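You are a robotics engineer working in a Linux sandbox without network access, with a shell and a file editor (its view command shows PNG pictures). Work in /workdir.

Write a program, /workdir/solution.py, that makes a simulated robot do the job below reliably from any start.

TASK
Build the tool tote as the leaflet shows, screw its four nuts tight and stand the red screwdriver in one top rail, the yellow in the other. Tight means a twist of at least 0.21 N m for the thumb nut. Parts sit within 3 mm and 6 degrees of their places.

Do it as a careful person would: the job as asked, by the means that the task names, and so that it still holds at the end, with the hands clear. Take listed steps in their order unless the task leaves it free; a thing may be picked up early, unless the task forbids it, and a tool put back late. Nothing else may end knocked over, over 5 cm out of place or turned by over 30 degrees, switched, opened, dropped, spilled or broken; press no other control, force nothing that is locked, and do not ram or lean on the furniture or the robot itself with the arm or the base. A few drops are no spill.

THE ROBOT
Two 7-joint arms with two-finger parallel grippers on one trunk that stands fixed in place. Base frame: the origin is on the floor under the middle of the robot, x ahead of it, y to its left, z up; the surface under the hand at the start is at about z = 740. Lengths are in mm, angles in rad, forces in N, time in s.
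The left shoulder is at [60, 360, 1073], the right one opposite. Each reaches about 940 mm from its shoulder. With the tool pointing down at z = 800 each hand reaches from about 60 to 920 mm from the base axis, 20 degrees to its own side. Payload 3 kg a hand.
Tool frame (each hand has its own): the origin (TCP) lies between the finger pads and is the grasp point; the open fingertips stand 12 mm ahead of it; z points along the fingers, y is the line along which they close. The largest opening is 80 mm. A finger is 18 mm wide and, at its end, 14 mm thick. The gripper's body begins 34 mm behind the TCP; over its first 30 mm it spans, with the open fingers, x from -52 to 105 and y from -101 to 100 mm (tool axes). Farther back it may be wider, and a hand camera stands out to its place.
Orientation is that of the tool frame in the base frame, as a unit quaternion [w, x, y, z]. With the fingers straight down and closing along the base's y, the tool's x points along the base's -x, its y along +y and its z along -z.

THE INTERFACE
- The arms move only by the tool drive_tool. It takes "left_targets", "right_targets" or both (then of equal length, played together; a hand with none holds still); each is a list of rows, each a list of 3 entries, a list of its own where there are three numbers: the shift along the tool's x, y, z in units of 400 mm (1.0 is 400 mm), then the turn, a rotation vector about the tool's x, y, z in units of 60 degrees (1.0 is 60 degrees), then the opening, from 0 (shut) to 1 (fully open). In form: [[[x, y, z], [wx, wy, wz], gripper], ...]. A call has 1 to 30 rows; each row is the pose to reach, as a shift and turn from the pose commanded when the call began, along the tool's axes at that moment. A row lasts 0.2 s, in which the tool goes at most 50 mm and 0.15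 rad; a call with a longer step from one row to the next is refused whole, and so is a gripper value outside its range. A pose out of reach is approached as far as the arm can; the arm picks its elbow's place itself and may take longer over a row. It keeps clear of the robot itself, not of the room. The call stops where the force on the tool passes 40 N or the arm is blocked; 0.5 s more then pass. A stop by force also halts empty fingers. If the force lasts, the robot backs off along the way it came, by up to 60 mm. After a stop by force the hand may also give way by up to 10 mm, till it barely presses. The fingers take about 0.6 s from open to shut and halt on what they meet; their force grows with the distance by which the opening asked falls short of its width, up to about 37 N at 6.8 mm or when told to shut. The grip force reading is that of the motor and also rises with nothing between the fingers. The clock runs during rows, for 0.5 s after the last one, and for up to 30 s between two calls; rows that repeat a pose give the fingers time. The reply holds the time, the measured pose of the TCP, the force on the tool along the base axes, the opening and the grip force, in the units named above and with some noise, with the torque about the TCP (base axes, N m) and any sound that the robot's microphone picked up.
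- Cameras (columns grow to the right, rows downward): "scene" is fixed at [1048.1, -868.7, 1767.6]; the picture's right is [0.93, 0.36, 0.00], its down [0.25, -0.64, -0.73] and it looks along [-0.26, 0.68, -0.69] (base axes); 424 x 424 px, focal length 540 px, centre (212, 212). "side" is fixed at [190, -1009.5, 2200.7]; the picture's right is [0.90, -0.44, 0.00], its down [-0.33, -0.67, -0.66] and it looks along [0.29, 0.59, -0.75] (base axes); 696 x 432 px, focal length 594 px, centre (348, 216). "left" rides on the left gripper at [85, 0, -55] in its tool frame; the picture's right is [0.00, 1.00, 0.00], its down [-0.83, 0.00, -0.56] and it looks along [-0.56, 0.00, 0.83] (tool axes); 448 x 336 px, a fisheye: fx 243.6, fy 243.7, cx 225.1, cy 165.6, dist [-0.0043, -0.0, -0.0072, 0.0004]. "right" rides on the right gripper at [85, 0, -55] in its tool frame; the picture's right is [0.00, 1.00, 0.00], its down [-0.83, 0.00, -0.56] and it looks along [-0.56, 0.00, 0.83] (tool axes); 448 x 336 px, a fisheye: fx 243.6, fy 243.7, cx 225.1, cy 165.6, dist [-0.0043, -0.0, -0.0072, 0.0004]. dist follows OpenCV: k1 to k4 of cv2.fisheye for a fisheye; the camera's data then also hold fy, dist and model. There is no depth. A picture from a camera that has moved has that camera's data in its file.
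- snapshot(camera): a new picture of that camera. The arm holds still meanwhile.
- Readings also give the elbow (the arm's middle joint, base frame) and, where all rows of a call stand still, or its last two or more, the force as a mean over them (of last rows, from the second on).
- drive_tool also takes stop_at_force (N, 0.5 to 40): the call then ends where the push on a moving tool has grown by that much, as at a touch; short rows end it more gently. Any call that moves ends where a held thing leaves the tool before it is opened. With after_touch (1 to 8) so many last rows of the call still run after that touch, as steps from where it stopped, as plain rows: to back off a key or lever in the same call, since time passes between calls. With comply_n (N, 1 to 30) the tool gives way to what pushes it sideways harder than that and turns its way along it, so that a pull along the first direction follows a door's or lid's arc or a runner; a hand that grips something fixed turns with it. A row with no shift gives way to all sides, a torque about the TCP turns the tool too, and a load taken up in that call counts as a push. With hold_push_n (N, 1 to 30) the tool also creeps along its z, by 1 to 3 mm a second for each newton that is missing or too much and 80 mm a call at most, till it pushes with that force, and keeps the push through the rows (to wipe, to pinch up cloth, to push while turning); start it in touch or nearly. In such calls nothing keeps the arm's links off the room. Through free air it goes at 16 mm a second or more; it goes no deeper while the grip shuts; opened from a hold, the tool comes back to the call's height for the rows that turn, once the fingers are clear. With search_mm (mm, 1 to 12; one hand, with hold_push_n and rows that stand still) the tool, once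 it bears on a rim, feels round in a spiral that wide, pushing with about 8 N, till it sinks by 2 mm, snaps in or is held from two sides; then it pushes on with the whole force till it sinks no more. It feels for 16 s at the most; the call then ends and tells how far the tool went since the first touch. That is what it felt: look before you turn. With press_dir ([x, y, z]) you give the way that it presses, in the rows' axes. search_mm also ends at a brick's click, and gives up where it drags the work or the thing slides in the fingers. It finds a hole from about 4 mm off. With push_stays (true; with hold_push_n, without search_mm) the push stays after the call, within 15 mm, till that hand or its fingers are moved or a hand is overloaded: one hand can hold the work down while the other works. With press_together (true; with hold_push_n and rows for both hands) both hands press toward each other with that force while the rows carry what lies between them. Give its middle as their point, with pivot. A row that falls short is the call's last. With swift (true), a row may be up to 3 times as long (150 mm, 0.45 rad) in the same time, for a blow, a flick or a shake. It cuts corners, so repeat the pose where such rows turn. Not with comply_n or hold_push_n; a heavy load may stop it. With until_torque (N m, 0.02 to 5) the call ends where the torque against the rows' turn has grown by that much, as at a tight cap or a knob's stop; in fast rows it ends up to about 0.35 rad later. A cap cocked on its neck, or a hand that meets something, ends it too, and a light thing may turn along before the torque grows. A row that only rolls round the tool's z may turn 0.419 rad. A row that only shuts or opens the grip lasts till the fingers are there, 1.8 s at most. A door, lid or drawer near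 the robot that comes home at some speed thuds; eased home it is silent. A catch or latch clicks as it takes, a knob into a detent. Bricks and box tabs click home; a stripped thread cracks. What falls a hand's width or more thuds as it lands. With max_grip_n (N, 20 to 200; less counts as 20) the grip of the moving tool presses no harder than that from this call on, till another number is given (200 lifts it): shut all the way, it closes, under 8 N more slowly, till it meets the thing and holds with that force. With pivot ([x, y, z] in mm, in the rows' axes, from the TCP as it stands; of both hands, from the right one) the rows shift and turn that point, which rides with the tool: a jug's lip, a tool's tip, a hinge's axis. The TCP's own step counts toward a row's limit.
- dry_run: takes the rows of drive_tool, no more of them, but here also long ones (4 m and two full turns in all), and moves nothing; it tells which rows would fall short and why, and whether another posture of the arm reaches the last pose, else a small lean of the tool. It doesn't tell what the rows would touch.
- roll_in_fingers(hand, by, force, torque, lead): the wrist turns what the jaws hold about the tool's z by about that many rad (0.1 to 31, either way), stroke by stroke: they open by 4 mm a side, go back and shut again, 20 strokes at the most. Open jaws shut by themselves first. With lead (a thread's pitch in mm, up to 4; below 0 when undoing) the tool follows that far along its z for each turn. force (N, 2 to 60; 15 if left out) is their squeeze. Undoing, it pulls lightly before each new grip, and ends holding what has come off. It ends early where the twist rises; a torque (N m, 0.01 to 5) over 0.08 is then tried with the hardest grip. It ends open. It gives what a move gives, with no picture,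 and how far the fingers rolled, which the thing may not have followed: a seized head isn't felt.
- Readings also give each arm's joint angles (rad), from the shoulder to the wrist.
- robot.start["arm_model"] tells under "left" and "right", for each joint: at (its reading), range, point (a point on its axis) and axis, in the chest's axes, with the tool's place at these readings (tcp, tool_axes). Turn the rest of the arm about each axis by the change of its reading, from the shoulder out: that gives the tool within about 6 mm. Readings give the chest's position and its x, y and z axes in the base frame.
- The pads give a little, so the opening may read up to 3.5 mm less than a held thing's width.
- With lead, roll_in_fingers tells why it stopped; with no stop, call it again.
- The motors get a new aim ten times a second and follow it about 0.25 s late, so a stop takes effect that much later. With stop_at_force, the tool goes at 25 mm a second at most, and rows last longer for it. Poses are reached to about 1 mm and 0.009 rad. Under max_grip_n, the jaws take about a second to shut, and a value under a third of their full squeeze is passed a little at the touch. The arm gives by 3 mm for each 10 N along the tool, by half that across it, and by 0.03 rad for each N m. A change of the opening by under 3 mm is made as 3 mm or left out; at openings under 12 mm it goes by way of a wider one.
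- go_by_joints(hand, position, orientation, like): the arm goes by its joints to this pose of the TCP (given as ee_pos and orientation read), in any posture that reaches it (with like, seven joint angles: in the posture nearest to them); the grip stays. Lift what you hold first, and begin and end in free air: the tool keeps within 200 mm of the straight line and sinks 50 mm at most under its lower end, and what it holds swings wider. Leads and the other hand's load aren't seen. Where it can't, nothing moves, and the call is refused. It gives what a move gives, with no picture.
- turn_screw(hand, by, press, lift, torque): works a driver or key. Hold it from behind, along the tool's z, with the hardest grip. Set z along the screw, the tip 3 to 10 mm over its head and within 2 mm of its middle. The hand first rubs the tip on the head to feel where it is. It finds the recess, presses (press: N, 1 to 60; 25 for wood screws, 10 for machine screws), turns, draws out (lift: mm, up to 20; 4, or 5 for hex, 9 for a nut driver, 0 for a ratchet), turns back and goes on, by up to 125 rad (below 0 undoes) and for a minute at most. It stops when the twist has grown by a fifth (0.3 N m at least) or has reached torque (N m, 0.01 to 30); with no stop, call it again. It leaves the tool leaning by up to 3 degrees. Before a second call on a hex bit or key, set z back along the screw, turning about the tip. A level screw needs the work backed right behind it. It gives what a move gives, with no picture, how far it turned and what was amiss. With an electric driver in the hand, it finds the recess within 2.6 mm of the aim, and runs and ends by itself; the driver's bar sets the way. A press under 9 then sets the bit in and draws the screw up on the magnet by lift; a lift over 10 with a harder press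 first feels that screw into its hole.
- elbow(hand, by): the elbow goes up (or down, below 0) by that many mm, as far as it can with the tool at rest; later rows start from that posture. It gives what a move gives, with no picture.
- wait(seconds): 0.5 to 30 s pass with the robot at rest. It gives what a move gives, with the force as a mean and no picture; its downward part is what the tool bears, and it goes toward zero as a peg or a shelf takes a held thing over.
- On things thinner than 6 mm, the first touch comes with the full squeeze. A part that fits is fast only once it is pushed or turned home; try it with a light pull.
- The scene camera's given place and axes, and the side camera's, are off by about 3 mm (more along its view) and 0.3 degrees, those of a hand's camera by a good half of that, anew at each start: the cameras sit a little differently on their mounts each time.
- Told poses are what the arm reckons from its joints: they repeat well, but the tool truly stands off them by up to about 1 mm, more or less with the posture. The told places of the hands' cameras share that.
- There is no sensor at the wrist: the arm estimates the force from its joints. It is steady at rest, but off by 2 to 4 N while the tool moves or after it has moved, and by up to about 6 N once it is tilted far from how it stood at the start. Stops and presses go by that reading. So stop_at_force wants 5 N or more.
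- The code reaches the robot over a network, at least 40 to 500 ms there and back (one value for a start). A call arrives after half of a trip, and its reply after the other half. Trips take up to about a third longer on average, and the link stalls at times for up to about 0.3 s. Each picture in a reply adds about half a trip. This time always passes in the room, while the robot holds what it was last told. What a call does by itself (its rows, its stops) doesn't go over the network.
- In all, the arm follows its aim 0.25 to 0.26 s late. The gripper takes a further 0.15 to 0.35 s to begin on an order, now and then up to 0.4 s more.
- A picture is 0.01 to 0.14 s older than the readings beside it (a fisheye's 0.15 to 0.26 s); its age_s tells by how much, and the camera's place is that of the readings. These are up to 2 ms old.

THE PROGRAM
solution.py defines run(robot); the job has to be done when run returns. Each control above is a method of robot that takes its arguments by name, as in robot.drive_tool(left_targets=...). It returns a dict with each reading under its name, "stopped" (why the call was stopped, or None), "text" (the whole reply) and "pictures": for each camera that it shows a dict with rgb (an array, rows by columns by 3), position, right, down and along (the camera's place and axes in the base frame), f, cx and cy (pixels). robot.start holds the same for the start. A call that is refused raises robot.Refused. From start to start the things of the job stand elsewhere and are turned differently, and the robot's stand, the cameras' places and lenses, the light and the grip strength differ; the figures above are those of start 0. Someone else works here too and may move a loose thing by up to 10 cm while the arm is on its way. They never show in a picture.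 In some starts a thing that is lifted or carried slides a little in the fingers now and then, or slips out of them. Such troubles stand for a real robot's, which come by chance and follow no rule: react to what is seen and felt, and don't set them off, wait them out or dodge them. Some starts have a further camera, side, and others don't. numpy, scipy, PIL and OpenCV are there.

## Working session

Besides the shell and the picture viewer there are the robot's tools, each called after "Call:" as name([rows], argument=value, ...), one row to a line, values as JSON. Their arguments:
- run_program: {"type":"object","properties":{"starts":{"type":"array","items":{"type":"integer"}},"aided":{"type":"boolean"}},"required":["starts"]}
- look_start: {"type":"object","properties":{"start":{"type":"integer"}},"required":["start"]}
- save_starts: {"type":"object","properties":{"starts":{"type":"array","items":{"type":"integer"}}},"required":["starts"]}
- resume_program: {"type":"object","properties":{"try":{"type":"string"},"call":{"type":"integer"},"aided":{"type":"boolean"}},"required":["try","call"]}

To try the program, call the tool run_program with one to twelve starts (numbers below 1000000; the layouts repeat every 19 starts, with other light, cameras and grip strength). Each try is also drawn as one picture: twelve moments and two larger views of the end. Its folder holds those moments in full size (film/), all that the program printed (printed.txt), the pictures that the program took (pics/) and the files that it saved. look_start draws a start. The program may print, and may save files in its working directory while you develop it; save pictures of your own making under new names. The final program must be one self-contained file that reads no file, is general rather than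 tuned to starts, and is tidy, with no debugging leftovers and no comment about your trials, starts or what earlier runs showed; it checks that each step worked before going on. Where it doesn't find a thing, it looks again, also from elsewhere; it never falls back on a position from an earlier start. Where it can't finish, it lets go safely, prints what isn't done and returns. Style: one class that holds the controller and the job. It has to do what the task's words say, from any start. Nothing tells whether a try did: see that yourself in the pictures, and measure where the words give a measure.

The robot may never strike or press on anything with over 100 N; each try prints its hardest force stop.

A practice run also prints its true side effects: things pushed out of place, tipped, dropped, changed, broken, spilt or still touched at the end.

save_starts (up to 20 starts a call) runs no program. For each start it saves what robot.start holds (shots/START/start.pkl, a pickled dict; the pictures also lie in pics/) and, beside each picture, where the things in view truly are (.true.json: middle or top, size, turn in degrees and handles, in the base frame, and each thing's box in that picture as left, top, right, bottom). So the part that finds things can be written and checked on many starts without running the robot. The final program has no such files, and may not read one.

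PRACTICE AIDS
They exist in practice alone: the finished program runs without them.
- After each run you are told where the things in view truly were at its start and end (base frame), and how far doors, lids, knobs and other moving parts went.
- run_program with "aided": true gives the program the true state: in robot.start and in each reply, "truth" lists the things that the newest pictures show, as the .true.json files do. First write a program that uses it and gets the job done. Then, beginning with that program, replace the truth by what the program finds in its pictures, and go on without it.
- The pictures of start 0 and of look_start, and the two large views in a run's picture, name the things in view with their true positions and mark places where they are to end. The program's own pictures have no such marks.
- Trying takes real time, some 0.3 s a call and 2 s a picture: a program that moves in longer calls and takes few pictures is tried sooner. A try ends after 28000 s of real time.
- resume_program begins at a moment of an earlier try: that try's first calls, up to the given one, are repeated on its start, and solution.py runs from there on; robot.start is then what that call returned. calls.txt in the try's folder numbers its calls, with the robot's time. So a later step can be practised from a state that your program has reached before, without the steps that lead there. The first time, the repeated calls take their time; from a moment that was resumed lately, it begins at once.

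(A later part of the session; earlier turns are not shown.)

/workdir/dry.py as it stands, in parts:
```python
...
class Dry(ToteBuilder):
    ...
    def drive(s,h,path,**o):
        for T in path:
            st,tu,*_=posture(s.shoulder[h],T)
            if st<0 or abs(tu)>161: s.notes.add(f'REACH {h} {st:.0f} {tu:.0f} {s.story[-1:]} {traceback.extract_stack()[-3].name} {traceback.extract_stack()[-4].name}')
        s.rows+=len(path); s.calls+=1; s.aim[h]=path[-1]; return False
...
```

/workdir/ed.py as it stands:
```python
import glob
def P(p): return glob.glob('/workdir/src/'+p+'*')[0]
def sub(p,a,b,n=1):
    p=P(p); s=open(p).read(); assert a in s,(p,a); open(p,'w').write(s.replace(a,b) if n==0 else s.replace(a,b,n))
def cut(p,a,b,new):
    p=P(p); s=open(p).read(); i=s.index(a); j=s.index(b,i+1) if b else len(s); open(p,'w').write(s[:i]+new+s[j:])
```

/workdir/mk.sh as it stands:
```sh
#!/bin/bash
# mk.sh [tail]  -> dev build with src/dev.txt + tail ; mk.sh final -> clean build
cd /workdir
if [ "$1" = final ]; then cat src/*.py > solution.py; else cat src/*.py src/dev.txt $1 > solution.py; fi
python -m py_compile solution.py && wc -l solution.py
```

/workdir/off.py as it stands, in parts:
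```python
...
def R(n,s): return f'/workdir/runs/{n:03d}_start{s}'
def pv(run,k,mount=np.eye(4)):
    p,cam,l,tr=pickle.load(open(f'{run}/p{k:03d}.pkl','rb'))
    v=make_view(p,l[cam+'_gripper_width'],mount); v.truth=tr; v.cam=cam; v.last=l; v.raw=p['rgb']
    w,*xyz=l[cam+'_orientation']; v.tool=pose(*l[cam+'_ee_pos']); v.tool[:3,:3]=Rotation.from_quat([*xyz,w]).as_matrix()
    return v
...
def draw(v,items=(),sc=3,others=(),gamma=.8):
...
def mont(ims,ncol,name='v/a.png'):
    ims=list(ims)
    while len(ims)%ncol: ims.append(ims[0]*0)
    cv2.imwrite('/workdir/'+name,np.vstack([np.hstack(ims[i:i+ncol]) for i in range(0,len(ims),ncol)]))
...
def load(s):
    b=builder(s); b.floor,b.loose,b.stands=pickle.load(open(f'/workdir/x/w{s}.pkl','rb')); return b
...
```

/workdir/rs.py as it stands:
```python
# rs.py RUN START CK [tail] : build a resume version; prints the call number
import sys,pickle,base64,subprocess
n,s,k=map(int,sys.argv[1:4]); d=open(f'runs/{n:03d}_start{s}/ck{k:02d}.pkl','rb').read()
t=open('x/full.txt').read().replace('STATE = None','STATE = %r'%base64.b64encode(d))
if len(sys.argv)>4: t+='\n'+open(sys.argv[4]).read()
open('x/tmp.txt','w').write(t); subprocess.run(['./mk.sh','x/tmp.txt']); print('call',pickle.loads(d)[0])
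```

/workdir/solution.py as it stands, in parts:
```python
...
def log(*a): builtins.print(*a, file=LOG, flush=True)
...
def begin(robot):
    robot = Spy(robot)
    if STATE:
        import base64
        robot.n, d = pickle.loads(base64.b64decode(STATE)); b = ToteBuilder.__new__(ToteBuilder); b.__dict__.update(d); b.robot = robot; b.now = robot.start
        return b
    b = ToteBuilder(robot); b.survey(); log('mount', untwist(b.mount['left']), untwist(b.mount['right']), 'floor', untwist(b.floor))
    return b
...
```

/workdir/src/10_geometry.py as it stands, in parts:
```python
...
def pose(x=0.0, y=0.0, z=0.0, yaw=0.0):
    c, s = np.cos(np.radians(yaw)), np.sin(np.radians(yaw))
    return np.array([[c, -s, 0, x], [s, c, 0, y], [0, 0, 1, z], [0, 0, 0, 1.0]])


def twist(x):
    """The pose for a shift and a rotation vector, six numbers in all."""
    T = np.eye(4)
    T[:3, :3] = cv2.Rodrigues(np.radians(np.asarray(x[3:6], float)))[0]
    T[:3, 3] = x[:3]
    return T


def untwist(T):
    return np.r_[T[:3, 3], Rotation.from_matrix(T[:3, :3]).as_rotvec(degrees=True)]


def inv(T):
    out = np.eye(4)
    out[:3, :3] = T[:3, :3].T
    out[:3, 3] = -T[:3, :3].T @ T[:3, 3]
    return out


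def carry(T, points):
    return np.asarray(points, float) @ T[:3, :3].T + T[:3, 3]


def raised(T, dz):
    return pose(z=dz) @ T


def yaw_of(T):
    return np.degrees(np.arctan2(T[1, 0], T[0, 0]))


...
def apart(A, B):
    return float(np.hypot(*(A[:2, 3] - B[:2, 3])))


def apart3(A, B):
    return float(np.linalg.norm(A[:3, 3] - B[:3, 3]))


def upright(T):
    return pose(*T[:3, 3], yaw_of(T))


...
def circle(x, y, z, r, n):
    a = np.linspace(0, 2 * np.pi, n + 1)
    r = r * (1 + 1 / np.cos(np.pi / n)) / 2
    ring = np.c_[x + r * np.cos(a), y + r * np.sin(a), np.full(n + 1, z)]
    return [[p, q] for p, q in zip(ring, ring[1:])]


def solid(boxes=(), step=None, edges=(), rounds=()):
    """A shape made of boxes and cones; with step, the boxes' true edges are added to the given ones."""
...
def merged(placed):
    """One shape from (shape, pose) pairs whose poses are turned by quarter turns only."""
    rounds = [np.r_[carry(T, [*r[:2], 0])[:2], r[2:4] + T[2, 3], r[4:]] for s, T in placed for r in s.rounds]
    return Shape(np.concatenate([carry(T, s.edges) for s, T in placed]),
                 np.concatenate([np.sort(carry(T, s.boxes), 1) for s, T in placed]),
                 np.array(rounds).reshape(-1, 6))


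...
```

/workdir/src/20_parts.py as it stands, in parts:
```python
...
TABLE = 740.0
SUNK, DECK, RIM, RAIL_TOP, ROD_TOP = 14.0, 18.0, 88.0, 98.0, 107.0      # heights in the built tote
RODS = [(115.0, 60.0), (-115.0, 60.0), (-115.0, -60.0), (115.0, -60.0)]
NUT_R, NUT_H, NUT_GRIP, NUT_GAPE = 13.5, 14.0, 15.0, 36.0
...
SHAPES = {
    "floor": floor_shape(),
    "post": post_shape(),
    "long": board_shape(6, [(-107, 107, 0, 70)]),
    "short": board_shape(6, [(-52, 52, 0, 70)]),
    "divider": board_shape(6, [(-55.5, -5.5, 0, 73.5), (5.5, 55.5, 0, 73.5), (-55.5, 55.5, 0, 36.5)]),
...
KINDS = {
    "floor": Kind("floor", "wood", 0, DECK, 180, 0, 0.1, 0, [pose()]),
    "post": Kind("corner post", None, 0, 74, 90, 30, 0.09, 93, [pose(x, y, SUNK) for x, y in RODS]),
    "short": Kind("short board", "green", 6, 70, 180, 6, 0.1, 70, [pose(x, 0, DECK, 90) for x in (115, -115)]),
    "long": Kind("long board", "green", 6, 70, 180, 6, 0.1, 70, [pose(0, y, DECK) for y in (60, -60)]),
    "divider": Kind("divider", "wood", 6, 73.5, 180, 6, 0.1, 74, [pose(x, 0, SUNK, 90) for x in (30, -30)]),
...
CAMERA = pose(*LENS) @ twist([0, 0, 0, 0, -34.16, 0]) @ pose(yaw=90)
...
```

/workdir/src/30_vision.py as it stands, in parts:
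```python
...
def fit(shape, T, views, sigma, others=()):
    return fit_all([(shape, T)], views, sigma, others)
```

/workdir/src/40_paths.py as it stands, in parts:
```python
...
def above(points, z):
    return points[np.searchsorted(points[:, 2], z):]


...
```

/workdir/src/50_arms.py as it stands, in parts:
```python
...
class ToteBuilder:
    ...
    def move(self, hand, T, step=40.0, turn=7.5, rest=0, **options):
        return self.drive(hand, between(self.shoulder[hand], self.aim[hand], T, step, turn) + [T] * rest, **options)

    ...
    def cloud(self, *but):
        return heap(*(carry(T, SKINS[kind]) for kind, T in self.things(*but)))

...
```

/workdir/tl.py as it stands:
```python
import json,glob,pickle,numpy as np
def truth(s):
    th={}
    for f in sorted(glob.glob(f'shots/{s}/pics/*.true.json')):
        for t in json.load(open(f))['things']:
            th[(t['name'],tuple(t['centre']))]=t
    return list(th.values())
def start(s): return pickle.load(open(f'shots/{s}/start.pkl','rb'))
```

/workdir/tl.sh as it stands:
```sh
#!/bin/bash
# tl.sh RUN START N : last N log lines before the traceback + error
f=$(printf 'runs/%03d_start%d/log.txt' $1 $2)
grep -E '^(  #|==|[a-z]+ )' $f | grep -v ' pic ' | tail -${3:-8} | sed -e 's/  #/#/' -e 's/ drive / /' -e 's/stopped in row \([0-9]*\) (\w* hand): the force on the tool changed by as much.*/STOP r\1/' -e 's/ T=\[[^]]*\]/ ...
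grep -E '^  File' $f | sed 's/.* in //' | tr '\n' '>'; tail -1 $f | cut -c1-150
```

```bash
cd /workdir; python - <<'E'
from ed import sub,cut
sub('55','start = pose(*part.pose[:2, 3], TABLE + info.foot, yaw_of(part.pose))','start = upright(part.pose)')
sub('55','(spread, spread, 0.5, 0.1, 0.1, spread / 4)','(spread, spread, 0.3, 0.1, 0.1, spread / 4)')
sub('55','sigma = (spread, spread, 0.5, lean','sigma = (spread, spread, 0.3, lean')
sub('50','''    def grip(self''','''    def feel(self, hand, T, force):
        """Go straight to T till the tool meets this force; slowly at both ends, where it is likely to."""
        start = self.aim[hand]
        length, gone, shares = max(apart3(start, T), 1.0), 0.0, []
        while gone < length:
            gone += 2.5 if gone < 9 or gone > length - 14 else 5.0
            shares.append(min(1.0, gone / length))
        path = [start @ twist(share * untwist(inv(start) @ T)) for share in shares]
        return self.drive(hand, path + [T], stop_at_force=force)

    def grip(self''')
sub('65','if self.move(hand, goal, step=5, rest=1, stop_at_force=10) and','if self.feel(hand, goal, 8) and')
sub('65','self.move(hand, raised(place, -2) @ inv(part.grasp), step=4, stop_at_force=6)','self.feel(hand, raised(place, -2) @ inv(part.grasp), 6)')
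sub('65','self.move(hand, raised(goal, -4), step=5, stop_at_force=8)','self.feel(hand, raised(goal, -4), 7)')
sub('65','self.move(hand, raised(rail.pose @ move.grasp, -3), step=4, stop_at_force=5)','self.feel(hand, raised(rail.pose @ move.grasp, -3), 5)')
sub('70','self.move(hand, goal, step=4, stop_at_force=5)','self.feel(hand, goal, 5)')
E
python dry.py 13; ./mk.sh x/full.txt
```

```text
13 poR poR DRAG(612,10,90|0) poR poR/20$6 shL <0> shL <0> loL <15> slide-loL60/0 loL <15> diL <0> diL <0> haL <30> raR raR TROUBLE there is no room to turn a thumb nut [513s cpu 6]
1630 solution.py
```

Call:
run_program(starts=[13,3,15,11], aided=true)

```text
start 13: the program ran to its end; ended at 855 s after 462 calls; force stops 0; side effects: none; picture: runs/015_start13/film.png
truly, at the start (base frame, mm): tote floor middle [722.0, 66.0, 793.0], turned -178.0 degrees; slotted corner post middle [842.0, -368.0, 777.0], turned -21.0 degrees; slotted corner post middle [861.0, -72.0, 777.0], turned 2.0 degrees; slotted corner post middle [590.0, -376.0, 777.0], turned -169.0 degrees; slotted corner post middle [782.0, -74.0, 777.0], turned -127.0 degrees; long side board middle [718.0, 339.0, 781.0], turned -94.0 degrees; short end board middle [588.0, 278.0, 781.0], turned -94.0 degrees; notched divider middle [650.0, 272.0, 783.0], turned -94.0 degrees; long side board middle [781.0, 335.0, 781.0], turned -94.0 degrees; short end board middle [597.0, 418.0, 781.0], turned -94.0 degrees; notched divider middle [660.0, 415.0, 783.0], turned -94.0 degrees; handle board middle [844.0, 331.0, 820.0], turned -94.0 degrees; top rail middle [784.0, -169.0, 745.0], turned 95.0 degrees; short screwdriver middle [927.0, -315.0, 812.0], turned -76.0 degrees; top rail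 middle [719.0, -301.0, 745.0], turned 150.0 degrees; short screwdriver middle [906.0, -230.0, 812.0], turned -76.0 degrees
truly, at the end (base frame, mm): tote floor middle [627.0, -14.0, 793.0], turned -106.0 degrees; slotted corner post middle [602.0, 113.0, 791.0], turned -106.0 degrees; slotted corner post middle [717.0, 79.0, 791.0], turned -16.0 degrees; slotted corner post middle [654.0, -141.0, 791.0], turned -106.0 degrees; slotted corner post middle [538.0, -108.0, 791.0], turned -106.0 degrees; long side board middle [685.0, -30.0, 793.0], turned -106.0 degrees; short end board middle [659.0, 96.0, 793.0], turned -16.0 degrees; notched divider middle [636.0, 15.0, 791.0], turned -16.0 degrees; long side board middle [570.0, 2.0, 793.0], turned 74.0 degrees; short end board middle [597.0, -126.0, 793.0], turned -16.0 degrees; notched divider middle [620.0, -43.0, 791.0], turned -16.0 degrees; handle board middle [628.0, -14.0, 828.0], turned -106.0 degrees; top rail middle [598.0, -114.0, 833.0], turned -106.0 degrees; short screwdriver middle [927.0, -315.0, 812.0], turned -76.0 degrees; top rail middle [656.0, 86.0, 833.0], turned 74.0 degrees; short screwdriver middle [906.0, -230.0, 812.0], turned -76.0 degrees

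start 3: the program ran to its end; ended at 723 s after 459 calls; force stops 0; side effects: none; picture: runs/015_start3/film.png
truly, at the start (base frame, mm): tote floor middle [720.0, 44.0, 793.0], turned 175.0 degrees; slotted corner post middle [552.0, -130.0, 777.0], turned -17.0 degrees; slotted corner post middle [801.0, -295.0, 777.0], turned -92.0 degrees; slotted corner post middle [884.0, -86.0, 777.0], turned 32.0 degrees; slotted corner post middle [758.0, -88.0, 777.0], turned 106.0 degrees; long side board middle [722.0, 360.0, 781.0], turned -92.0 degrees; short end board middle [594.0, 294.0, 781.0], turned -92.0 degrees; notched divider middle [657.0, 290.0, 783.0], turned -92.0 degrees; long side board middle [785.0, 358.0, 781.0], turned -92.0 degrees; short end board middle [598.0, 434.0, 781.0], turned -92.0 degrees; notched divider middle [661.0, 434.0, 783.0], turned -92.0 degrees; handle board middle [848.0, 356.0, 820.0], turned -92.0 degrees; top rail middle [722.0, -150.0, 745.0], turned 91.0 degrees; short screwdriver middle [882.0, -384.0, 812.0], turned -92.0 degrees; top rail middle [746.0, -220.0, 745.0], turned -89.0 degrees; short screwdriver middle [886.0, -296.0, 812.0], turned -92.0 degrees
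truly, at the end (base frame, mm): tote floor middle [652.0, 0.0, 793.0], turned 118.0 degrees; slotted corner post middle [545.0, 73.0, 791.0], turned -63.0 degrees; slotted corner post middle [653.0, -130.0, 791.0], turned -61.0 degrees; slotted corner post middle [758.0, -74.0, 791.0], turned 118.0 degrees; slotted corner post middle [652.0, 129.0, 791.0], turned 28.0 degrees; long side board middle [599.0, -28.0, 793.0], turned -62.0 degrees; short end board middle [706.0, -101.0, 793.0], turned -152.0 degrees; notched divider middle [638.0, 27.0, 791.0], turned -152.0 degrees; long side board middle [705.0, 28.0, 793.0], turned -62.0 degrees; short end board middle [600.0, 101.0, 793.0], turned -152.0 degrees; notched divider middle [666.0, -27.0, 791.0], turned -152.0 degrees; handle board middle [652.0, 0.0, 828.0], turned -62.0 degrees; top rail middle [603.0, 91.0, 833.0], turned 118.0 degrees; short screwdriver middle [882.0, -384.0, 812.0], turned -92.0 degrees; top rail middle [701.0, -91.0, 833.0], turned -62.0 degrees; short screwdriver middle [886.0, -296.0, 812.0], turned -92.0 degrees

start 15: the program ran to its end; ended at 231 s after 139 calls; force stops 0; side effects: none; picture: runs/015_start15/film.png
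truly, at the start (base frame, mm): tote floor middle [705.0, 18.0, 793.0], turned -86.0 degrees; slotted corner post middle [761.0, -348.0, 777.0], turned -98.0 degrees; slotted corner post middle [580.0, -133.0, 777.0], turned -79.0 degrees; slotted corner post middle [864.0, -149.0, 777.0], turned -126.0 degrees; slotted corner post middle [672.0, -407.0, 777.0], turned -94.0 degrees; long side board middle [742.0, 342.0, 781.0], turned -78.0 degrees; short end board middle [634.0, 247.0, 781.0], turned -78.0 degrees; notched divider middle [696.0, 259.0, 783.0], turned -78.0 degrees; long side board middle [803.0, 356.0, 781.0], turned -78.0 degrees; short end board middle [604.0, 384.0, 781.0], turned -78.0 degrees; notched divider middle [665.0, 399.0, 783.0], turned -78.0 degrees; handle board middle [865.0, 369.0, 820.0], turned -78.0 degrees; top rail middle [735.0, -191.0, 745.0], turned 79.0 degrees; short screwdriver middle [929.0, -360.0, 812.0], turned -96.0 degrees; top rail middle [723.0, -282.0, 745.0], turned -89.0 degrees; short screwdriver middle [939.0, -272.0, 812.0], turned -96.0 degrees
truly, at the end (base frame, mm): tote floor middle [620.0, 14.0, 793.0], turned -86.0 degrees; slotted corner post middle [689.0, -97.0, 791.0], turned -86.0 degrees; slotted corner post middle [553.0, 125.0, 791.0], turned -88.0 degrees; slotted corner post middle [862.0, -152.0, 777.0], turned -128.0 degrees; slotted corner post middle [569.0, -105.0, 791.0], turned -86.0 degrees; long side board middle [742.0, 342.0, 781.0], turned -78.0 degrees; short end board middle [634.0, 247.0, 781.0], turned -78.0 degrees; notched divider middle [696.0, 259.0, 783.0], turned -78.0 degrees; long side board middle [803.0, 356.0, 781.0], turned -78.0 degrees; short end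 board middle [604.0, 384.0, 781.0], turned -78.0 degrees; notched divider middle [665.0, 399.0, 783.0], turned -78.0 degrees; handle board middle [865.0, 369.0, 820.0], turned -78.0 degrees; top rail middle [735.0, -191.0, 745.0], turned 79.0 degrees; short screwdriver middle [929.0, -360.0, 812.0], turned -96.0 degrees; top rail middle [723.0, -282.0, 745.0], turned -89.0 degrees; short screwdriver middle [939.0, -272.0, 812.0], turned -96.0 degrees

start 11: the program ran to its end; ended at 190 s after 91 calls; force stops 0; side effects: none; picture: runs/015_start11/film.png
truly, at the start (base frame, mm): tote floor middle [758.0, 44.0, 793.0], turned 176.0 degrees; slotted corner post middle [577.0, -143.0, 777.0], turned -82.0 degrees; slotted corner post middle [662.0, -325.0, 777.0], turned 31.0 degrees; slotted corner post middle [584.0, -85.0, 777.0], turned 176.0 degrees; slotted corner post middle [726.0, -328.0, 777.0], turned 35.0 degrees; long side board middle [718.0, 333.0, 781.0], turned -74.0 degrees; short end board middle [616.0, 231.0, 781.0], turned -74.0 degrees; notched divider middle [677.0, 246.0, 783.0], turned -74.0 degrees; long side board middle [779.0, 350.0, 781.0], turned -74.0 degrees; short end board middle [578.0, 366.0, 781.0], turned -74.0 degrees; notched divider middle [638.0, 385.0, 783.0], turned -74.0 degrees; handle board middle [839.0, 367.0, 820.0], turned -74.0 degrees; top rail middle [757.0, -140.0, 745.0], turned 109.0 degrees; short screwdriver middle [861.0, -343.0, 812.0], turned -114.0 degrees; top rail middle [711.0, -242.0, 745.0], turned -88.0 degrees; short screwdriver middle [896.0, -263.0, 812.0], turned -114.0 degrees
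truly, at the end (base frame, mm): tote floor middle [758.0, 44.0, 793.0], turned 176.0 degrees; slotted corner post middle [647.0, 111.0, 791.0], turned -93.0 degrees; slotted corner post middle [662.0, -325.0, 777.0], turned 31.0 degrees; slotted corner post middle [639.0, -8.0, 791.0], turned 176.0 degrees; slotted corner post middle [726.0, -328.0, 777.0], turned 35.0 degrees; long side board middle [718.0, 333.0, 781.0], turned -74.0 degrees; short end board middle [616.0, 231.0, 781.0], turned -74.0 degrees; notched divider middle [677.0, 246.0, 783.0], turned -74.0 degrees; long side board middle [779.0, 350.0, 781.0], turned -74.0 degrees; short end board middle [578.0, 366.0, 781.0], turned -74.0 degrees; notched divider middle [638.0, 385.0, 783.0], turned -74.0 degrees; handle board middle [839.0, 367.0, 820.0], turned -74.0 degrees; top rail middle [757.0, -140.0, 745.0], turned 109.0 degrees; short screwdriver middle [861.0, -343.0, 812.0], turned -114.0 degrees; top rail middle [711.0, -242.0, 745.0], turned -88.0 degrees; short screwdriver middle [896.0, -263.0, 812.0], turned -114.0 degrees
```

```bash
cd /workdir; for s in 15 11; do ./tl.sh 15 $s 12; done; for s in 13 3; do grep -E '^(held|height|seated|miss)' runs/015_start$s/log.txt | sed -e 's/\] \([01]\.[0-9]*\) \[.*/] \1/' -e 's/  */ /g' | awk '{printf "%s%s", $0, ($1=="seated"?"\n":" | ")}' | grep -v 'seated post' | sed -e 's/held [a-z]* /h/g' -e 's/miss /m/g'| cut -c1-420; done
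```

```text
== ck4 call 130 t=218.6 built 3 cpu 13
== ck5 call 130 t=218.6 built 3 cpu 13
#131 t=222.6 r [14] p=[847.1,-172.4,912.2] F=[-1.1,-0.2,-1.3] w=51.8 g=0.0 
sight post [ 0.33 -0.07 -0.12 -0.05 -0.02  0.59] 0.86 [0.27 0.13 0.27 0.09 0.09 0.48]
#133 t=224.3 r [5] p=[857.4,-158.0,848.5] F=[-0.3,1.2,-0.2] w=51.8 g=0.1 
sight post [1.   0.01 0.14 0.03 0.03 0.03] 0.9 [0.29 0.1  0.18 0.07 0.1  0.33]
#135 t=225.3 r [1] p=[860.3,-153.3,832.6] F=[0.0,0.8,-1.0] w=51.8 g=0.0 
#136 t=228.2 r [12,8] p=[864.8,-148.3,805.7] F=[-0.4,1.8,-0.4] w=51.8 g=0.1 
#137 t=229.6 r [2] p=[864.9,-148.3,805.7] F=[-0.7,1.8,-0.5] w=29.8 g=40.9 
#138 t=230.7 r [3] p=[864.8,-148.5,827.5] F=[-0.3,1.5,-2.1] w=30.5 g=0.1 
#139 t=231.4 r [16] p=[864.7,-148.0,833.1] F=[-0.8,1.9,-1.3] w=0.0 g=31.8 stopped in row 1 (right hand): the held thing left the tool; the commanded pose is now the measured one stopped in r
n bring_over
travel>drive>check_grip>
#83 t=178.4 r [3] p=[646.8,112.2,917.2] F=[0.6,0.4,-0.4] w=29.8 g=31.1 
#84 t=179.7 r [2] p=[647.2,111.0,917.1] F=[0.2,0.7,-0.3] w=29.8 g=31.5 
#85 t=181.0 r [2] p=[647.1,112.6,916.9] F=[-0.3,0.5,-0.3] w=29.8 g=30.5 
#86 t=182.2 r [2] p=[647.5,112.0,917.2] F=[-0.1,0.6,-0.6] w=29.8 g=31.1 
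tote right [ 0.   -0.09  0.24 -0.01  0.01 -0.05] 0.87 [0.1  0.12 0.18 0.08 0.07 0.04]
held post [-0.06  0.01  0.03  0.05  0.03  0.09] 0.86 [0.19 0.04 0.13 0.08 0.18 0.23]
miss 0.58 -0.2
#88 t=184.1 r [2] p=[647.6,111.9,917.3] F=[-0.1,0.6,-0.6] w=29.8 g=31.1 
#89 t=185.3 r [2] p=[647.9,111.8,917.7] F=[-0.3,0.2,-1.3] w=29.8 g=30.8 
#90 t=186.6 r [2] p=[647.8,111.8,917.5] F=[-0.3,0.2,-1.3] w=29.8 g=31.0 
#91 t=190.0 r [20,7] p=[647.7,112.7,860.2] F=[0.0,0.0,0.9] w=0.0 g=23.7 stopped in row 14 (right hand): the held thing left the tool; the commanded pose is now the measured one stopped in ro
ine 1580,in step
put_in>feel>drive>check_grip>
h[ 0.16 0.14 -1.06 -0.07 -0.44 -0.01] 0.83 | m1.2 27.2 | h[-0.18 -0.02 0.19 0.26 0.08 0. ] 0.79 | m0.38 0.3 | height short 0 1.1 | seated short [-0. -0.01 -0.91 -0.11 0.66 -0.02] 0.66
h[ 1.05 0.12 -2.02 0.06 -0.63 -0. ] 0.76 | m0.25 26.1 | h[ 0.08 0.01 -0.33 -0. -0.19 -0.01] 0.78 | m0.37 0.2 | height short 0 2.0 | seated short [-0. -0.19 -0.85 0.22 0.48 0.01] 0.61
h[-1.94 0.13 0.53 0.05 0.22 -0.01] 0.76 | m2.2 24.8 | h[-0.02 0.02 -0.25 0.02 0.16 -0.01] 0.69 | h[-0.02 0.01 -0.24 0.02 0.17 -0. ] 0.69 | m0.71 0.1 | height long 0 0.3 | seated long [-0.02 -0.99 0.73 -0.4 0.35 -0.09] 0.69
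h[-0.1 0.13 0.09 0.04 0.22 -0.01] 0.7 | h[ 0.63 0.13 0.22 0.05 0.15 -0.02] 0.73 | m0.74 25.4 | h[ 0.37 0.03 0.54 0.05 -0.26 -0.02] 0.72 | m0.8 0.3 | height long 0 -0.5 | seated long [-0. -0.39 0.06 -0.39 0.23 -0.1 ] 0.86
h[ 0.15 0.18 -0.8 0.14 -0.46 -0.03] 0.66 | h[ 0.15 0.18 -0.8 0.15 -0.47 -0.03] 0.67 | m1.4 24.7 | h[-0.22 0. 0.48 0.02 0.22 0. ] 0.73 | m0.32 0.3 | height divider 0 1.1 | seated divider [-0.68 0.29 0.39 -0.04 0.26 0.6 ] 0.71
h[ 1.35 0.07 -2.7 0.11 -0.24 0.1 ] 0.74 | m0.61 27.4 | h[-0.35 0.06 1.26 -0.11 -0.38 -0.16] 0.74 | m1.41 -1.2 | height divider 0 1.2 | seated divider [-0.62 0.26 0.59 0.32 0.29 -0.21] 0.74
h[-3.7 -0.09 -1.06 0.47 -0.1 0.45] 0.68 | h[-3.74 -0.08 -1.04 0.47 -0.06 0.45] 0.69 | m3.46 28.2 | h[ 0.17 -0.01 0.74 -0.24 -0.09 0.03] 0.69 | h[ 0.3 0.02 0.83 -0.32 -0.03 -0.05] 0.7 | m0.62 -0.5 | height handle 0 4.1 | h[-0.58 -0.02 0.83 0.22 -0.28 -0. ] 0.65 | h[-0.61 0.01 0.92 0.21 -0.22 -0.04] 0.67 | m0.9 -1.0 | height handle 1 1.0 | seated handle [-0.37 -0.63 0.41 -0.41 -0.07 0.1 ] 0.69
h[-0.98 0.37 0.21 0.12 -0.19 0.27] 0.71 | m0.95 24.0 | h[ 0.14 0.09 -0.04 0.35 0.02 0.05] 0.82 | m0.67 -0.2 | height rail 0 0.3 | seated rail [ 0.15 0.45 0.67 -0.89 -0.23 0.35] 0.89
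h[-2.67 0.11 1.96 -0.05 -1.92 -0.21] 0.83 | m3.07 23.4 | h[-0.12 -0.03 0.01 0.04 0.12 -0.12] 0.84 | m0.69 0.1 | height rail 0 14.6 | h[ 0.4 -0.14 -0.03 0.05 -0.73 0.06] 0.8 | m0.57 1.2 | height rail 1 5.6 | h[ 0.35 0.17 -0.37 0.08 -0.33 -0.04] 0.87 | m2.32 1.4 | h[ 0.31 0.01 -0.17 0.05 -0.42 0.03] 0.83 | m1.98 1.0 | h[ 0.11 0.07 -0.06 -0.01 -0.22 0.03] 0.83 | m1.86 1.2 | h[ 0.17 0.05 -0.14 0.02 -0.1 -0. ] 0.78 | m1.7
h[-0.44 0.03 -0.78 0.19 -0.5 0.01] 0.66 | h[-0.45 -0. -0.74 0.19 -0.49 0.04] 0.68 | m3.79 28.4 | h[-0.04 0.08 0.01 0.12 -0.05 -0.07] 0.79 | m0.15 -0.0 | height short 0 1.4 | seated short [ 1.79 0.44 1.7 0.87 -0.41 -0.11] 0.73
h[-0.83 -0.02 -0.95 0.21 0.13 -0.03] 0.78 | m1.89 25.9 | h[-0.07 -0.01 0.17 0.08 0.1 0.03] 0.77 | m0.92 0.8 | height short 0 1.3 | seated short [-0.66 0.49 1.06 -0.15 -0.19 0.22] 0.64
h[ 0.04 0.08 -1.4 0.05 0.23 -0.01] 0.71 | m1.17 26.3 | h[-0.05 -0.02 0.06 0. -0.02 -0.01] 0.77 | m1.09 -0.0 | height long 0 1.5 | seated long [ 0.21 -0.18 -0.21 0.15 0.03 -0.21] 0.72
h[-1.3 0.02 2.15 0.19 0.46 -0.1 ] 0.8 | m0.68 22.9 | h[1. 0.03 0.01 0.09 0.04 0.02] 0.69 | h[ 0.66 0.05 -0.37 0.11 0.24 -0. ] 0.74 | m1.02 -0.3 | height long 0 0.6 | seated long [-0.2 -0.45 -0.78 0.06 1.06 -0. ] 0.77
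h[-0.22 0.08 -0.41 -0.34 0.73 -0.22] 0.67 | h[-0.23 0.28 -0.32 0.06 0.57 -0.02] 0.68 | m0.92 24.9 | h[ 0.52 0.02 -0.05 -0.13 -1.1 -0.16] 0.78 | m0.92 0.3 | height divider 0 4.9 | h[-0.29 0.02 -0.01 -0.16 0.66 -0. ] 0.74 | m0.76 -1.0 | height divider 1 0.5 | seated divider [-0.13 1.12 0.56 1.42 0.2 0.23] 0.79
h[ 0.8 0.11 -0.92 0.14 0.07 0.11] 0.75 | m1.57 26.0 | h[ 0.13 0.02 -0.1 0.08 -0.01 -0. ] 0.78 | m0.64 0.9 | height divider 0 1.5 | seated divider [ 0.75 -0.25 0.97 -0.28 -0.45 0.2 ] 0.8
h[-2.27 0.19 -0.26 -0.12 0.38 -0.29] 0.82 | m1.84 24.5 | h[ 0.12 -0. 0.23 0.03 -0.01 0.01] 0.73 | m0.5 -1.4 | height handle 0 0.2 | seated handle [-0.5 0.47 -0.02 -0.1 0.21 0.1 ] 0.7
h[-0.41 0.42 -0.7 -0.21 -0.38 -0.06] 0.84 | m2.86 24.3 | h[ 0.47 -0.14 -0.48 0.15 0.38 -0.2 ] 0.83 | m0.89 -0.7 | height rail 0 -0.7 | seated rail [-0.64 -0.35 -0.44 -0.48 -0.3 0.01] 0.91
h[-0.52 0.45 0.01 -0.17 -0.68 0.18] 0.78 | m2.01 25.9 | h[-0.02 0.02 0.04 -0.08 -0.11 -0.01] 0.77 | m0.59 0.2 | height rail 0 8.5 | h[ 0.11 0.02 -0.06 0.13 -0.45 -0.04] 0.75 | m1.0 -0.6 | height rail 1 8.7 | h[ 0.16 0.04 -0.03 0.12 -0.45 0.05] 0.85 | m0.16 0.1 | height rail 2 9.1 | h[ 0.03 0.01 -0.05 0.18 -0.18 -0. ] 0.87 | m1.78 0.0 | h[ 0.01 0.03 -0.02 0.09 -0.01 0. ] 0.83 | m1.52 0.5 | h[ 0.04 0.01 -0.02 0.06 -0. 
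```

```bash
cd /workdir; n=$(grep -n '== ck' runs/015_start3/log.txt | tail -2 | head -1 | cut -d: -f1); tail -n +$n runs/015_start3/log.txt | sed -e 's/  #/#/' -e 's/ drive / /' -e 's/stopped in row \([0-9]*\) (\w* hand): the force on the tool changed by as much.*/STOP r\1/' -e 's/, /,/g' -e 's/ w=.*g=[0-9.]*//' -e 's/\] \([01]\.[0-9]*\) \[.*/] \1/' -e 's/  */ /g' | head -90 | tail -76 | cut -c1-140
```

```text
#422 pic 122 right
tote right [ 0.83 -0.53 -0. -0.01 -0.18 0.06] 0.77
held rail [-0.52 0.45 0.01 -0.17 -0.68 0.18] 0.78
miss 2.01 25.9
#423 t=684.6 r [1] p=[572.2,74.8,895.6] F=[1.9,-1.6,-0.8] T=[0.17,0.31,0.19] 
#424 t=685.8 r [3] p=[572.4,74.6,869.6] F=[1.9,-1.2,-0.5] T=[0.18,0.47,0.15] 
#425 t=686.8 r [2] p=[571.3,75.2,869.7] F=[1.9,-0.6,-0.7] T=[0.16,0.42,0.18] 
#426 t=687.8 r [2] p=[571.4,75.0,869.5] F=[1.9,-0.6,-0.6] T=[0.16,0.43,0.22] 
#427 pic 123 right
tote right [-0.14 -0.65 0.17 -0.28 0.06 -0.06] 0.76
held rail [-0.02 0.02 0.04 -0.08 -0.11 -0.01] 0.77
miss 0.59 0.2
#428 t=689.2 r [2] p=[571.4,75.1,869.6] F=[1.8,-0.6,-0.7] T=[0.15,0.41,0.22] 
#429 t=690.2 r [2] p=[571.4,75.0,869.4] F=[1.6,-0.5,-0.7] T=[0.12,0.41,0.17] 
#430 t=691.2 r [2] p=[571.4,75.0,869.4] F=[1.6,-0.6,-0.7] T=[0.11,0.41,0.18] 
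#431 t=692.2 r [2] p=[571.2,75.0,869.0] F=[1.0,-0.6,-0.9] T=[-0.01,0.26,0.17] 
#432 t=694.5 r [12,7] p=[571.8,75.5,853.9] F=[4.7,0.2,-0.1] T=[0.17,0.25,0.02] STOP r8
height rail 0 8.5
#433 t=695.9 r [4] p=[571.0,75.1,857.9] F=[3.3,-0.4,-2.4] T=[0.2,0.23,0.09] 
#434 pic 124 right
tote right [ 0.49 0.71 -0.1 -0.01 0.01 0.25] 0.78
held rail [ 0.11 0.02 -0.06 0.13 -0.45 -0.04] 0.75
miss 1.0 -0.6
#435 t=697.3 r [2] p=[571.0,74.9,859.3] F=[4.7,-0.1,-1.9] T=[0.16,0.22,-0.02] 
#436 t=698.3 r [2] p=[570.8,75.0,858.9] F=[4.2,0.8,-0.5] T=[0.08,0.15,0.11] 
#437 t=699.3 r [2] p=[570.8,75.0,858.8] F=[4.3,0.8,-0.7] T=[0.09,0.15,0.1] 
#438 t=700.3 r [2] p=[570.7,74.7,859.0] F=[4.4,1.8,-1.6] T=[0.08,0.18,0.1] 
#439 t=701.8 r [9,7] p=[570.2,74.7,853.8] F=[4.5,0.3,-0.7] T=[0.02,0.3,0.17] STOP r4
height rail 1 8.7
#440 t=703.2 r [4] p=[569.8,74.0,858.4] F=[2.8,0.3,-1.6] T=[0.02,0.12,0.05] 
#441 pic 125 right
tote right [0.09 0.72 0.1 0.01 0.08 0.41] 0.78
held rail [ 0.16 0.04 -0.03 0.12 -0.45 0.05] 0.85
miss 0.16 0.1
#442 t=705.0 r [9,7] p=[569.2,74.1,854.1] F=[2.0,-1.0,0.7] T=[0.23,0.14,0.15] STOP r4
height rail 2 9.1
#443 t=706.5 r [4] p=[569.0,74.0,859.0] F=[0.8,-1.2,0.1] T=[0.18,0.07,0.16] 
#444 pic 126 right
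tote right [-0.11 0.43 0.08 -0.03 0.01 0.23] 0.81
held rail [ 0.03 0.01 -0.05 0.18 -0.18 -0. ] 0.87
miss 1.78 0.0
#445 t=707.8 r [2] p=[568.2,72.7,859.3] F=[5.0,0.8,-0.1] T=[0.14,0.01,0.14] 
#446 t=708.8 r [2] p=[568.1,72.7,859.3] F=[5.0,0.8,0.0] T=[0.15,0.01,0.17] 
#447 t=709.8 r [2] p=[568.1,72.7,859.3] F=[5.0,0.8,0.1] T=[0.15,0.05,0.17] 
#448 t=710.8 r [2] p=[568.1,72.7,859.3] F=[5.0,0.8,0.0] T=[0.14,0.04,0.16] 
#449 pic 127 right
tote right [ 0.44 0.99 -0.13 0.04 0.02 0.39] 0.77
held rail [ 0.01 0.03 -0.02 0.09 -0.01 0. ] 0.83
miss 1.52 0.5
#450 t=712.2 r [2] p=[566.4,72.7,859.3] F=[4.3,0.6,0.6] T=[0.16,0.08,0.17] 
#451 t=713.2 r [2] p=[566.4,72.7,859.3] F=[4.2,0.6,0.6] T=[0.16,0.09,0.15] 
#452 t=714.2 r [2] p=[566.0,72.1,859.2] F=[5.0,1.2,0.7] T=[0.18,0.18,0.16] 
#453 t=715.2 r [2] p=[566.1,72.1,857.7] F=[1.6,-0.5,0.3] T=[0.11,0.25,0.22] 
#454 pic 128 right
tote right [ 0.29 0.73 -0.03 0.03 -0.11 0.5 ] 0.79
held rail [ 0.04 0.01 -0.02 0.06 -0. -0.02] 0.86
miss 1.29 -1.7
#455 t=716.6 r [2] p=[564.9,71.2,858.2] F=[3.9,1.9,-0.6] T=[0.14,0.31,0.29] 
#456 t=719.1 r [9,7] p=[565.0,71.0,843.6] F=[2.7,-0.4,0.5] T=[0.16,0.29,0.21] STOP r9
height rail 3 -1.5
#457 t=720.6 r [2] p=[565.1,71.1,843.6] F=[2.2,-1.1,0.4] T=[0.16,0.32,0.2] 
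#458 t=722.4 r [6] p=[566.5,71.5,888.5] F=[1.7,0.1,0.9] T=[0.02,0.23,0.18] 
#459 pic 129 right
tote right [ 0.17 1.09 -0.29 0.16 0.03 0.41] 0.52
seated rail [-0.21 -0.46 -0.2 0.08 0.16 -0.12] 0.92
== ck18 call 459 t=722.4 built 13 cpu 28
Traceback (most recent call last):
 File "solution.py",line 1629,in run
 if not b.step(): break
 ~~~~~~^^
 File "solution.py",line 1580,in step
 (self.screw_on if kind == "nut" else self.put_in)(move)
 ~~~~~~~~~~~~~~~~~~~~~~~~~~~~~~~~~~~~~~~~~~~~~~~~~^^^^^^
 File "solution.py",line 1517,in screw_on
 first,last = self.swing(hand,seat)
 ~~~~~~~~~~^^^^^^^^^^^^
```

```bash
cd /workdir; cat > t.py <<'E'
from off import *
n,d=pickle.load(open(R(15,3)+'/ck17.pkl','rb'))
tote=merged([(SHAPES[p.kind],p.seat) for p in d['built']]); ims=[]
seat=[s for s in KINDS['rail'].seats if not any(p.kind=='rail' and apart(p.seat,s)<10 for p in d['built'])][0]
for k,h in ((123,24),(126,14)):
    v=pv(R(15,3),k,d['mount']['right']); v.tool=v.told@inv(CAMERA)
    rail=raised(d['floor']@seat,h)
    F,q,_=fit(tote,d['floor'],[v],(3,3,1,.2,.2,1),[(SHAPES['rail'],rail)])
    rail,q2,_=fit(SHAPES['rail'],raised(F@seat,h),[v],(3,3,3,1,2,1))
    print(k,untwist(inv(d['floor'])@F),q,untwist(inv(F@seat)@rail),q2, carry(inv(F)@rail,[(60,11,0),(-60,11,0)]))
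    rods=solid(edges=[e for x,y in RODS for e in circle(x,y,ROD_TOP,2.8,8)],rounds=[(x,y,RIM,ROD_TOP,2.8,2.8) for x,y in RODS])
    ims.append(draw(v,[(tote,F),(SHAPES['rail'],rail)],sc=4)[:1100,350:1350])
mont(ims,2)
E
python t.py
```

```text
123 [ 0.59 -1.17  0.16 -0.28 -0.05 -0.03] 0.7682737708091736 [ 0.59  0.01 24.39  0.05  0.34  0.22] 0.7674605250358582 [[115.24 -60.55 112.04]
 [114.77  59.45 112.75]]
126 [ 1.13  0.72  0.14 -0.26 -0.02  0.88] 0.8194507956504822 [ 0.25  0.11 14.46 -0.81  0.85  0.01] 0.8293414115905762 [[115.11 -60.24 101.42]
 [115.1   59.75 103.19]]
```

View /workdir/v/a.png

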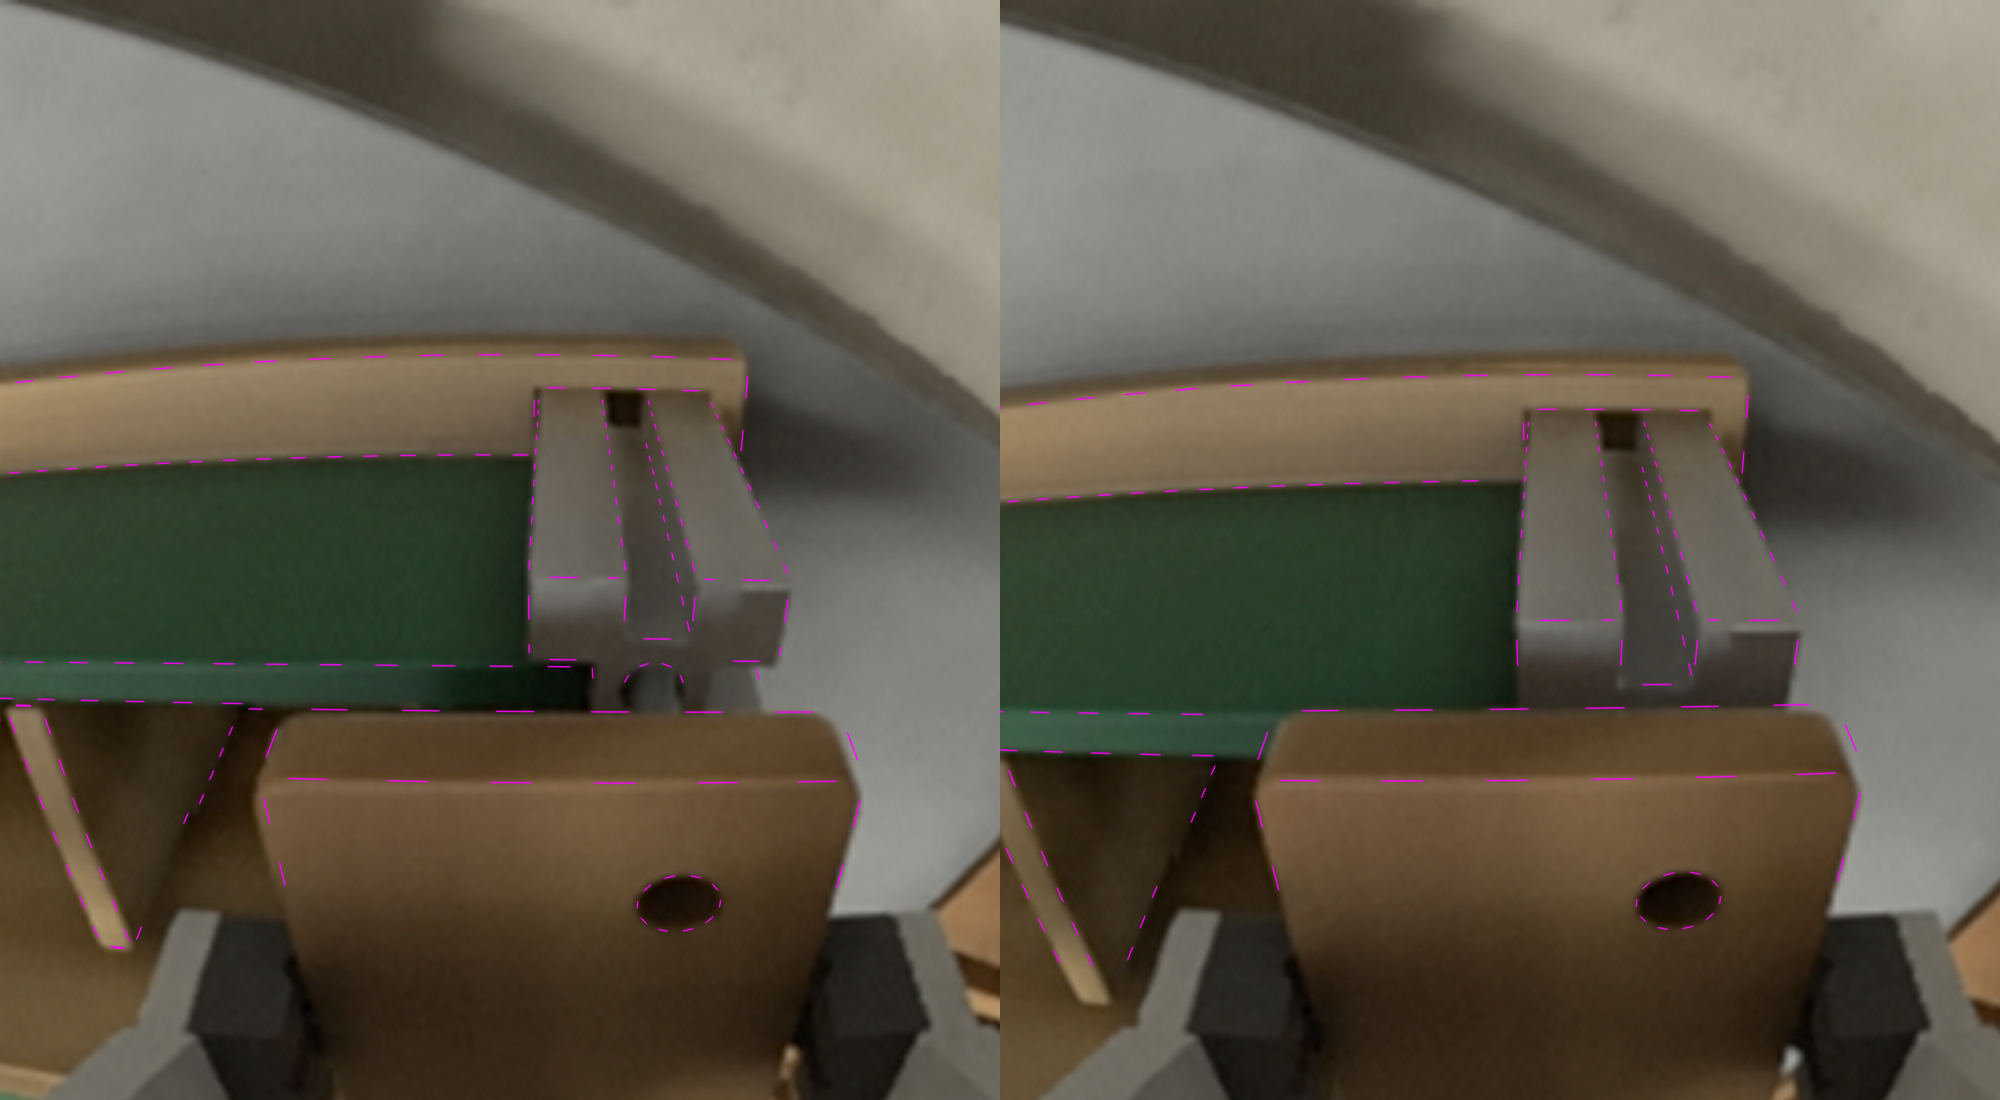

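```bash
cd /workdir
python - <<'E'
from ed import sub,cut
sub('70','spot, cloud = carry(self.floor @ seat, (0, 0, NUT_GRIP)), self.cloud()','spot, cloud = carry(self.floor @ seat, (0, 0, NUT_GRIP)), above(self.cloud(), TABLE + ROD_TOP + 10)')
sub('70','log("swing", first, last)','log("swing", first, last); self.story.append(f"[{first-last:.0f}]") if hasattr(self, "story") else 0')
E
python dry.py 13 3;  python rs.py 15 3 18
```

```text
13 poR poR DRAG(612,10,90|0) poR poR/20$6 shL <0> shL <0> loL <15> slide-loL60/0 loL <15> diL <0> diL <0> haL <30> raR raR [123] nuR [123] nuR [81] nuR [72] nuR reR/25$7 <0> yeR/20$5 <15> [2078s cpu 17]
3 poR poR slide-raR30/0 raR> DRAG(650,-10,-70|0) poR poR/25$7 shL <5> shL <5> loL <5> slide-loL60/0 loL <5> diL <5> diL <5> haL <10> raR raR [123] nuR [120] nuR [102] nuR [54] nuR reR/10 <35> yeR/10 <10> [2101s cpu 17]
1630 solution.py
call 459
```

```bash
cd /workdir; sed -i 's/b.now = robot.start$/b.now = robot.r.wait(seconds=0.5); robot.n += 1; robot.last = b.now/' x/full.txt; python rs.py 15 3 18; tail -3 runs/015_start3/calls.txt
```

```text
1630 solution.py
call 459
457 720.6 s drive_tool
458 722.4 s drive_tool
459 722.5 s snapshot
```

Call:
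resume_program(try="015_start3", call=459, aided=true)

```text
start 3: the program ran to its end; ended at 1085 s after 133 calls; force stops 1, the hardest at 40 N; side effects: none; picture: runs/016_start3/film.png
truly, at the start (base frame, mm): tote floor middle [720.0, 44.0, 793.0], turned 175.0 degrees; slotted corner post middle [552.0, -130.0, 777.0], turned -17.0 degrees; slotted corner post middle [801.0, -295.0, 777.0], turned -92.0 degrees; slotted corner post middle [884.0, -86.0, 777.0], turned 32.0 degrees; slotted corner post middle [758.0, -88.0, 777.0], turned 106.0 degrees; long side board middle [722.0, 360.0, 781.0], turned -92.0 degrees; short end board middle [594.0, 294.0, 781.0], turned -92.0 degrees; notched divider middle [657.0, 290.0, 783.0], turned -92.0 degrees; long side board middle [785.0, 358.0, 781.0], turned -92.0 degrees; short end board middle [598.0, 434.0, 781.0], turned -92.0 degrees; notched divider middle [661.0, 434.0, 783.0], turned -92.0 degrees; handle board middle [848.0, 356.0, 820.0], turned -92.0 degrees; top rail middle [722.0, -150.0, 745.0], turned 91.0 degrees; short screwdriver middle [882.0, -384.0, 812.0], turned -92.0 degrees; top rail middle [746.0, -220.0, 745.0], turned -89.0 degrees; short screwdriver middle [886.0, -296.0, 812.0], turned -92.0 degrees
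truly, at the end (base frame, mm): tote floor middle [653.0, 1.0, 793.0], turned 118.0 degrees; slotted corner post middle [547.0, 75.0, 791.0], turned -63.0 degrees; slotted corner post middle [652.0, -129.0, 791.0], turned -62.0 degrees; slotted corner post middle [759.0, -74.0, 791.0], turned 118.0 degrees; slotted corner post middle [653.0, 130.0, 791.0], turned 28.0 degrees; long side board middle [599.0, -27.0, 793.0], turned -63.0 degrees; short end board middle [705.0, -101.0, 793.0], turned -153.0 degrees; notched divider middle [639.0, 27.0, 791.0], turned -152.0 degrees; long side board middle [705.0, 28.0, 793.0], turned -63.0 degrees; short end board middle [601.0, 102.0, 793.0], turned -152.0 degrees; notched divider middle [667.0, -26.0, 791.0], turned -152.0 degrees; handle board middle [653.0, 0.0, 828.0], turned -62.0 degrees; top rail middle [604.0, 93.0, 833.0], turned 118.0 degrees; short screwdriver middle [607.0, 88.0, 845.0], turned -170.0 degrees; top rail middle [701.0, -92.0, 833.0], turned -63.0 degrees; short screwdriver middle [699.0, -88.0, 845.0], turned 10.0 degrees
```

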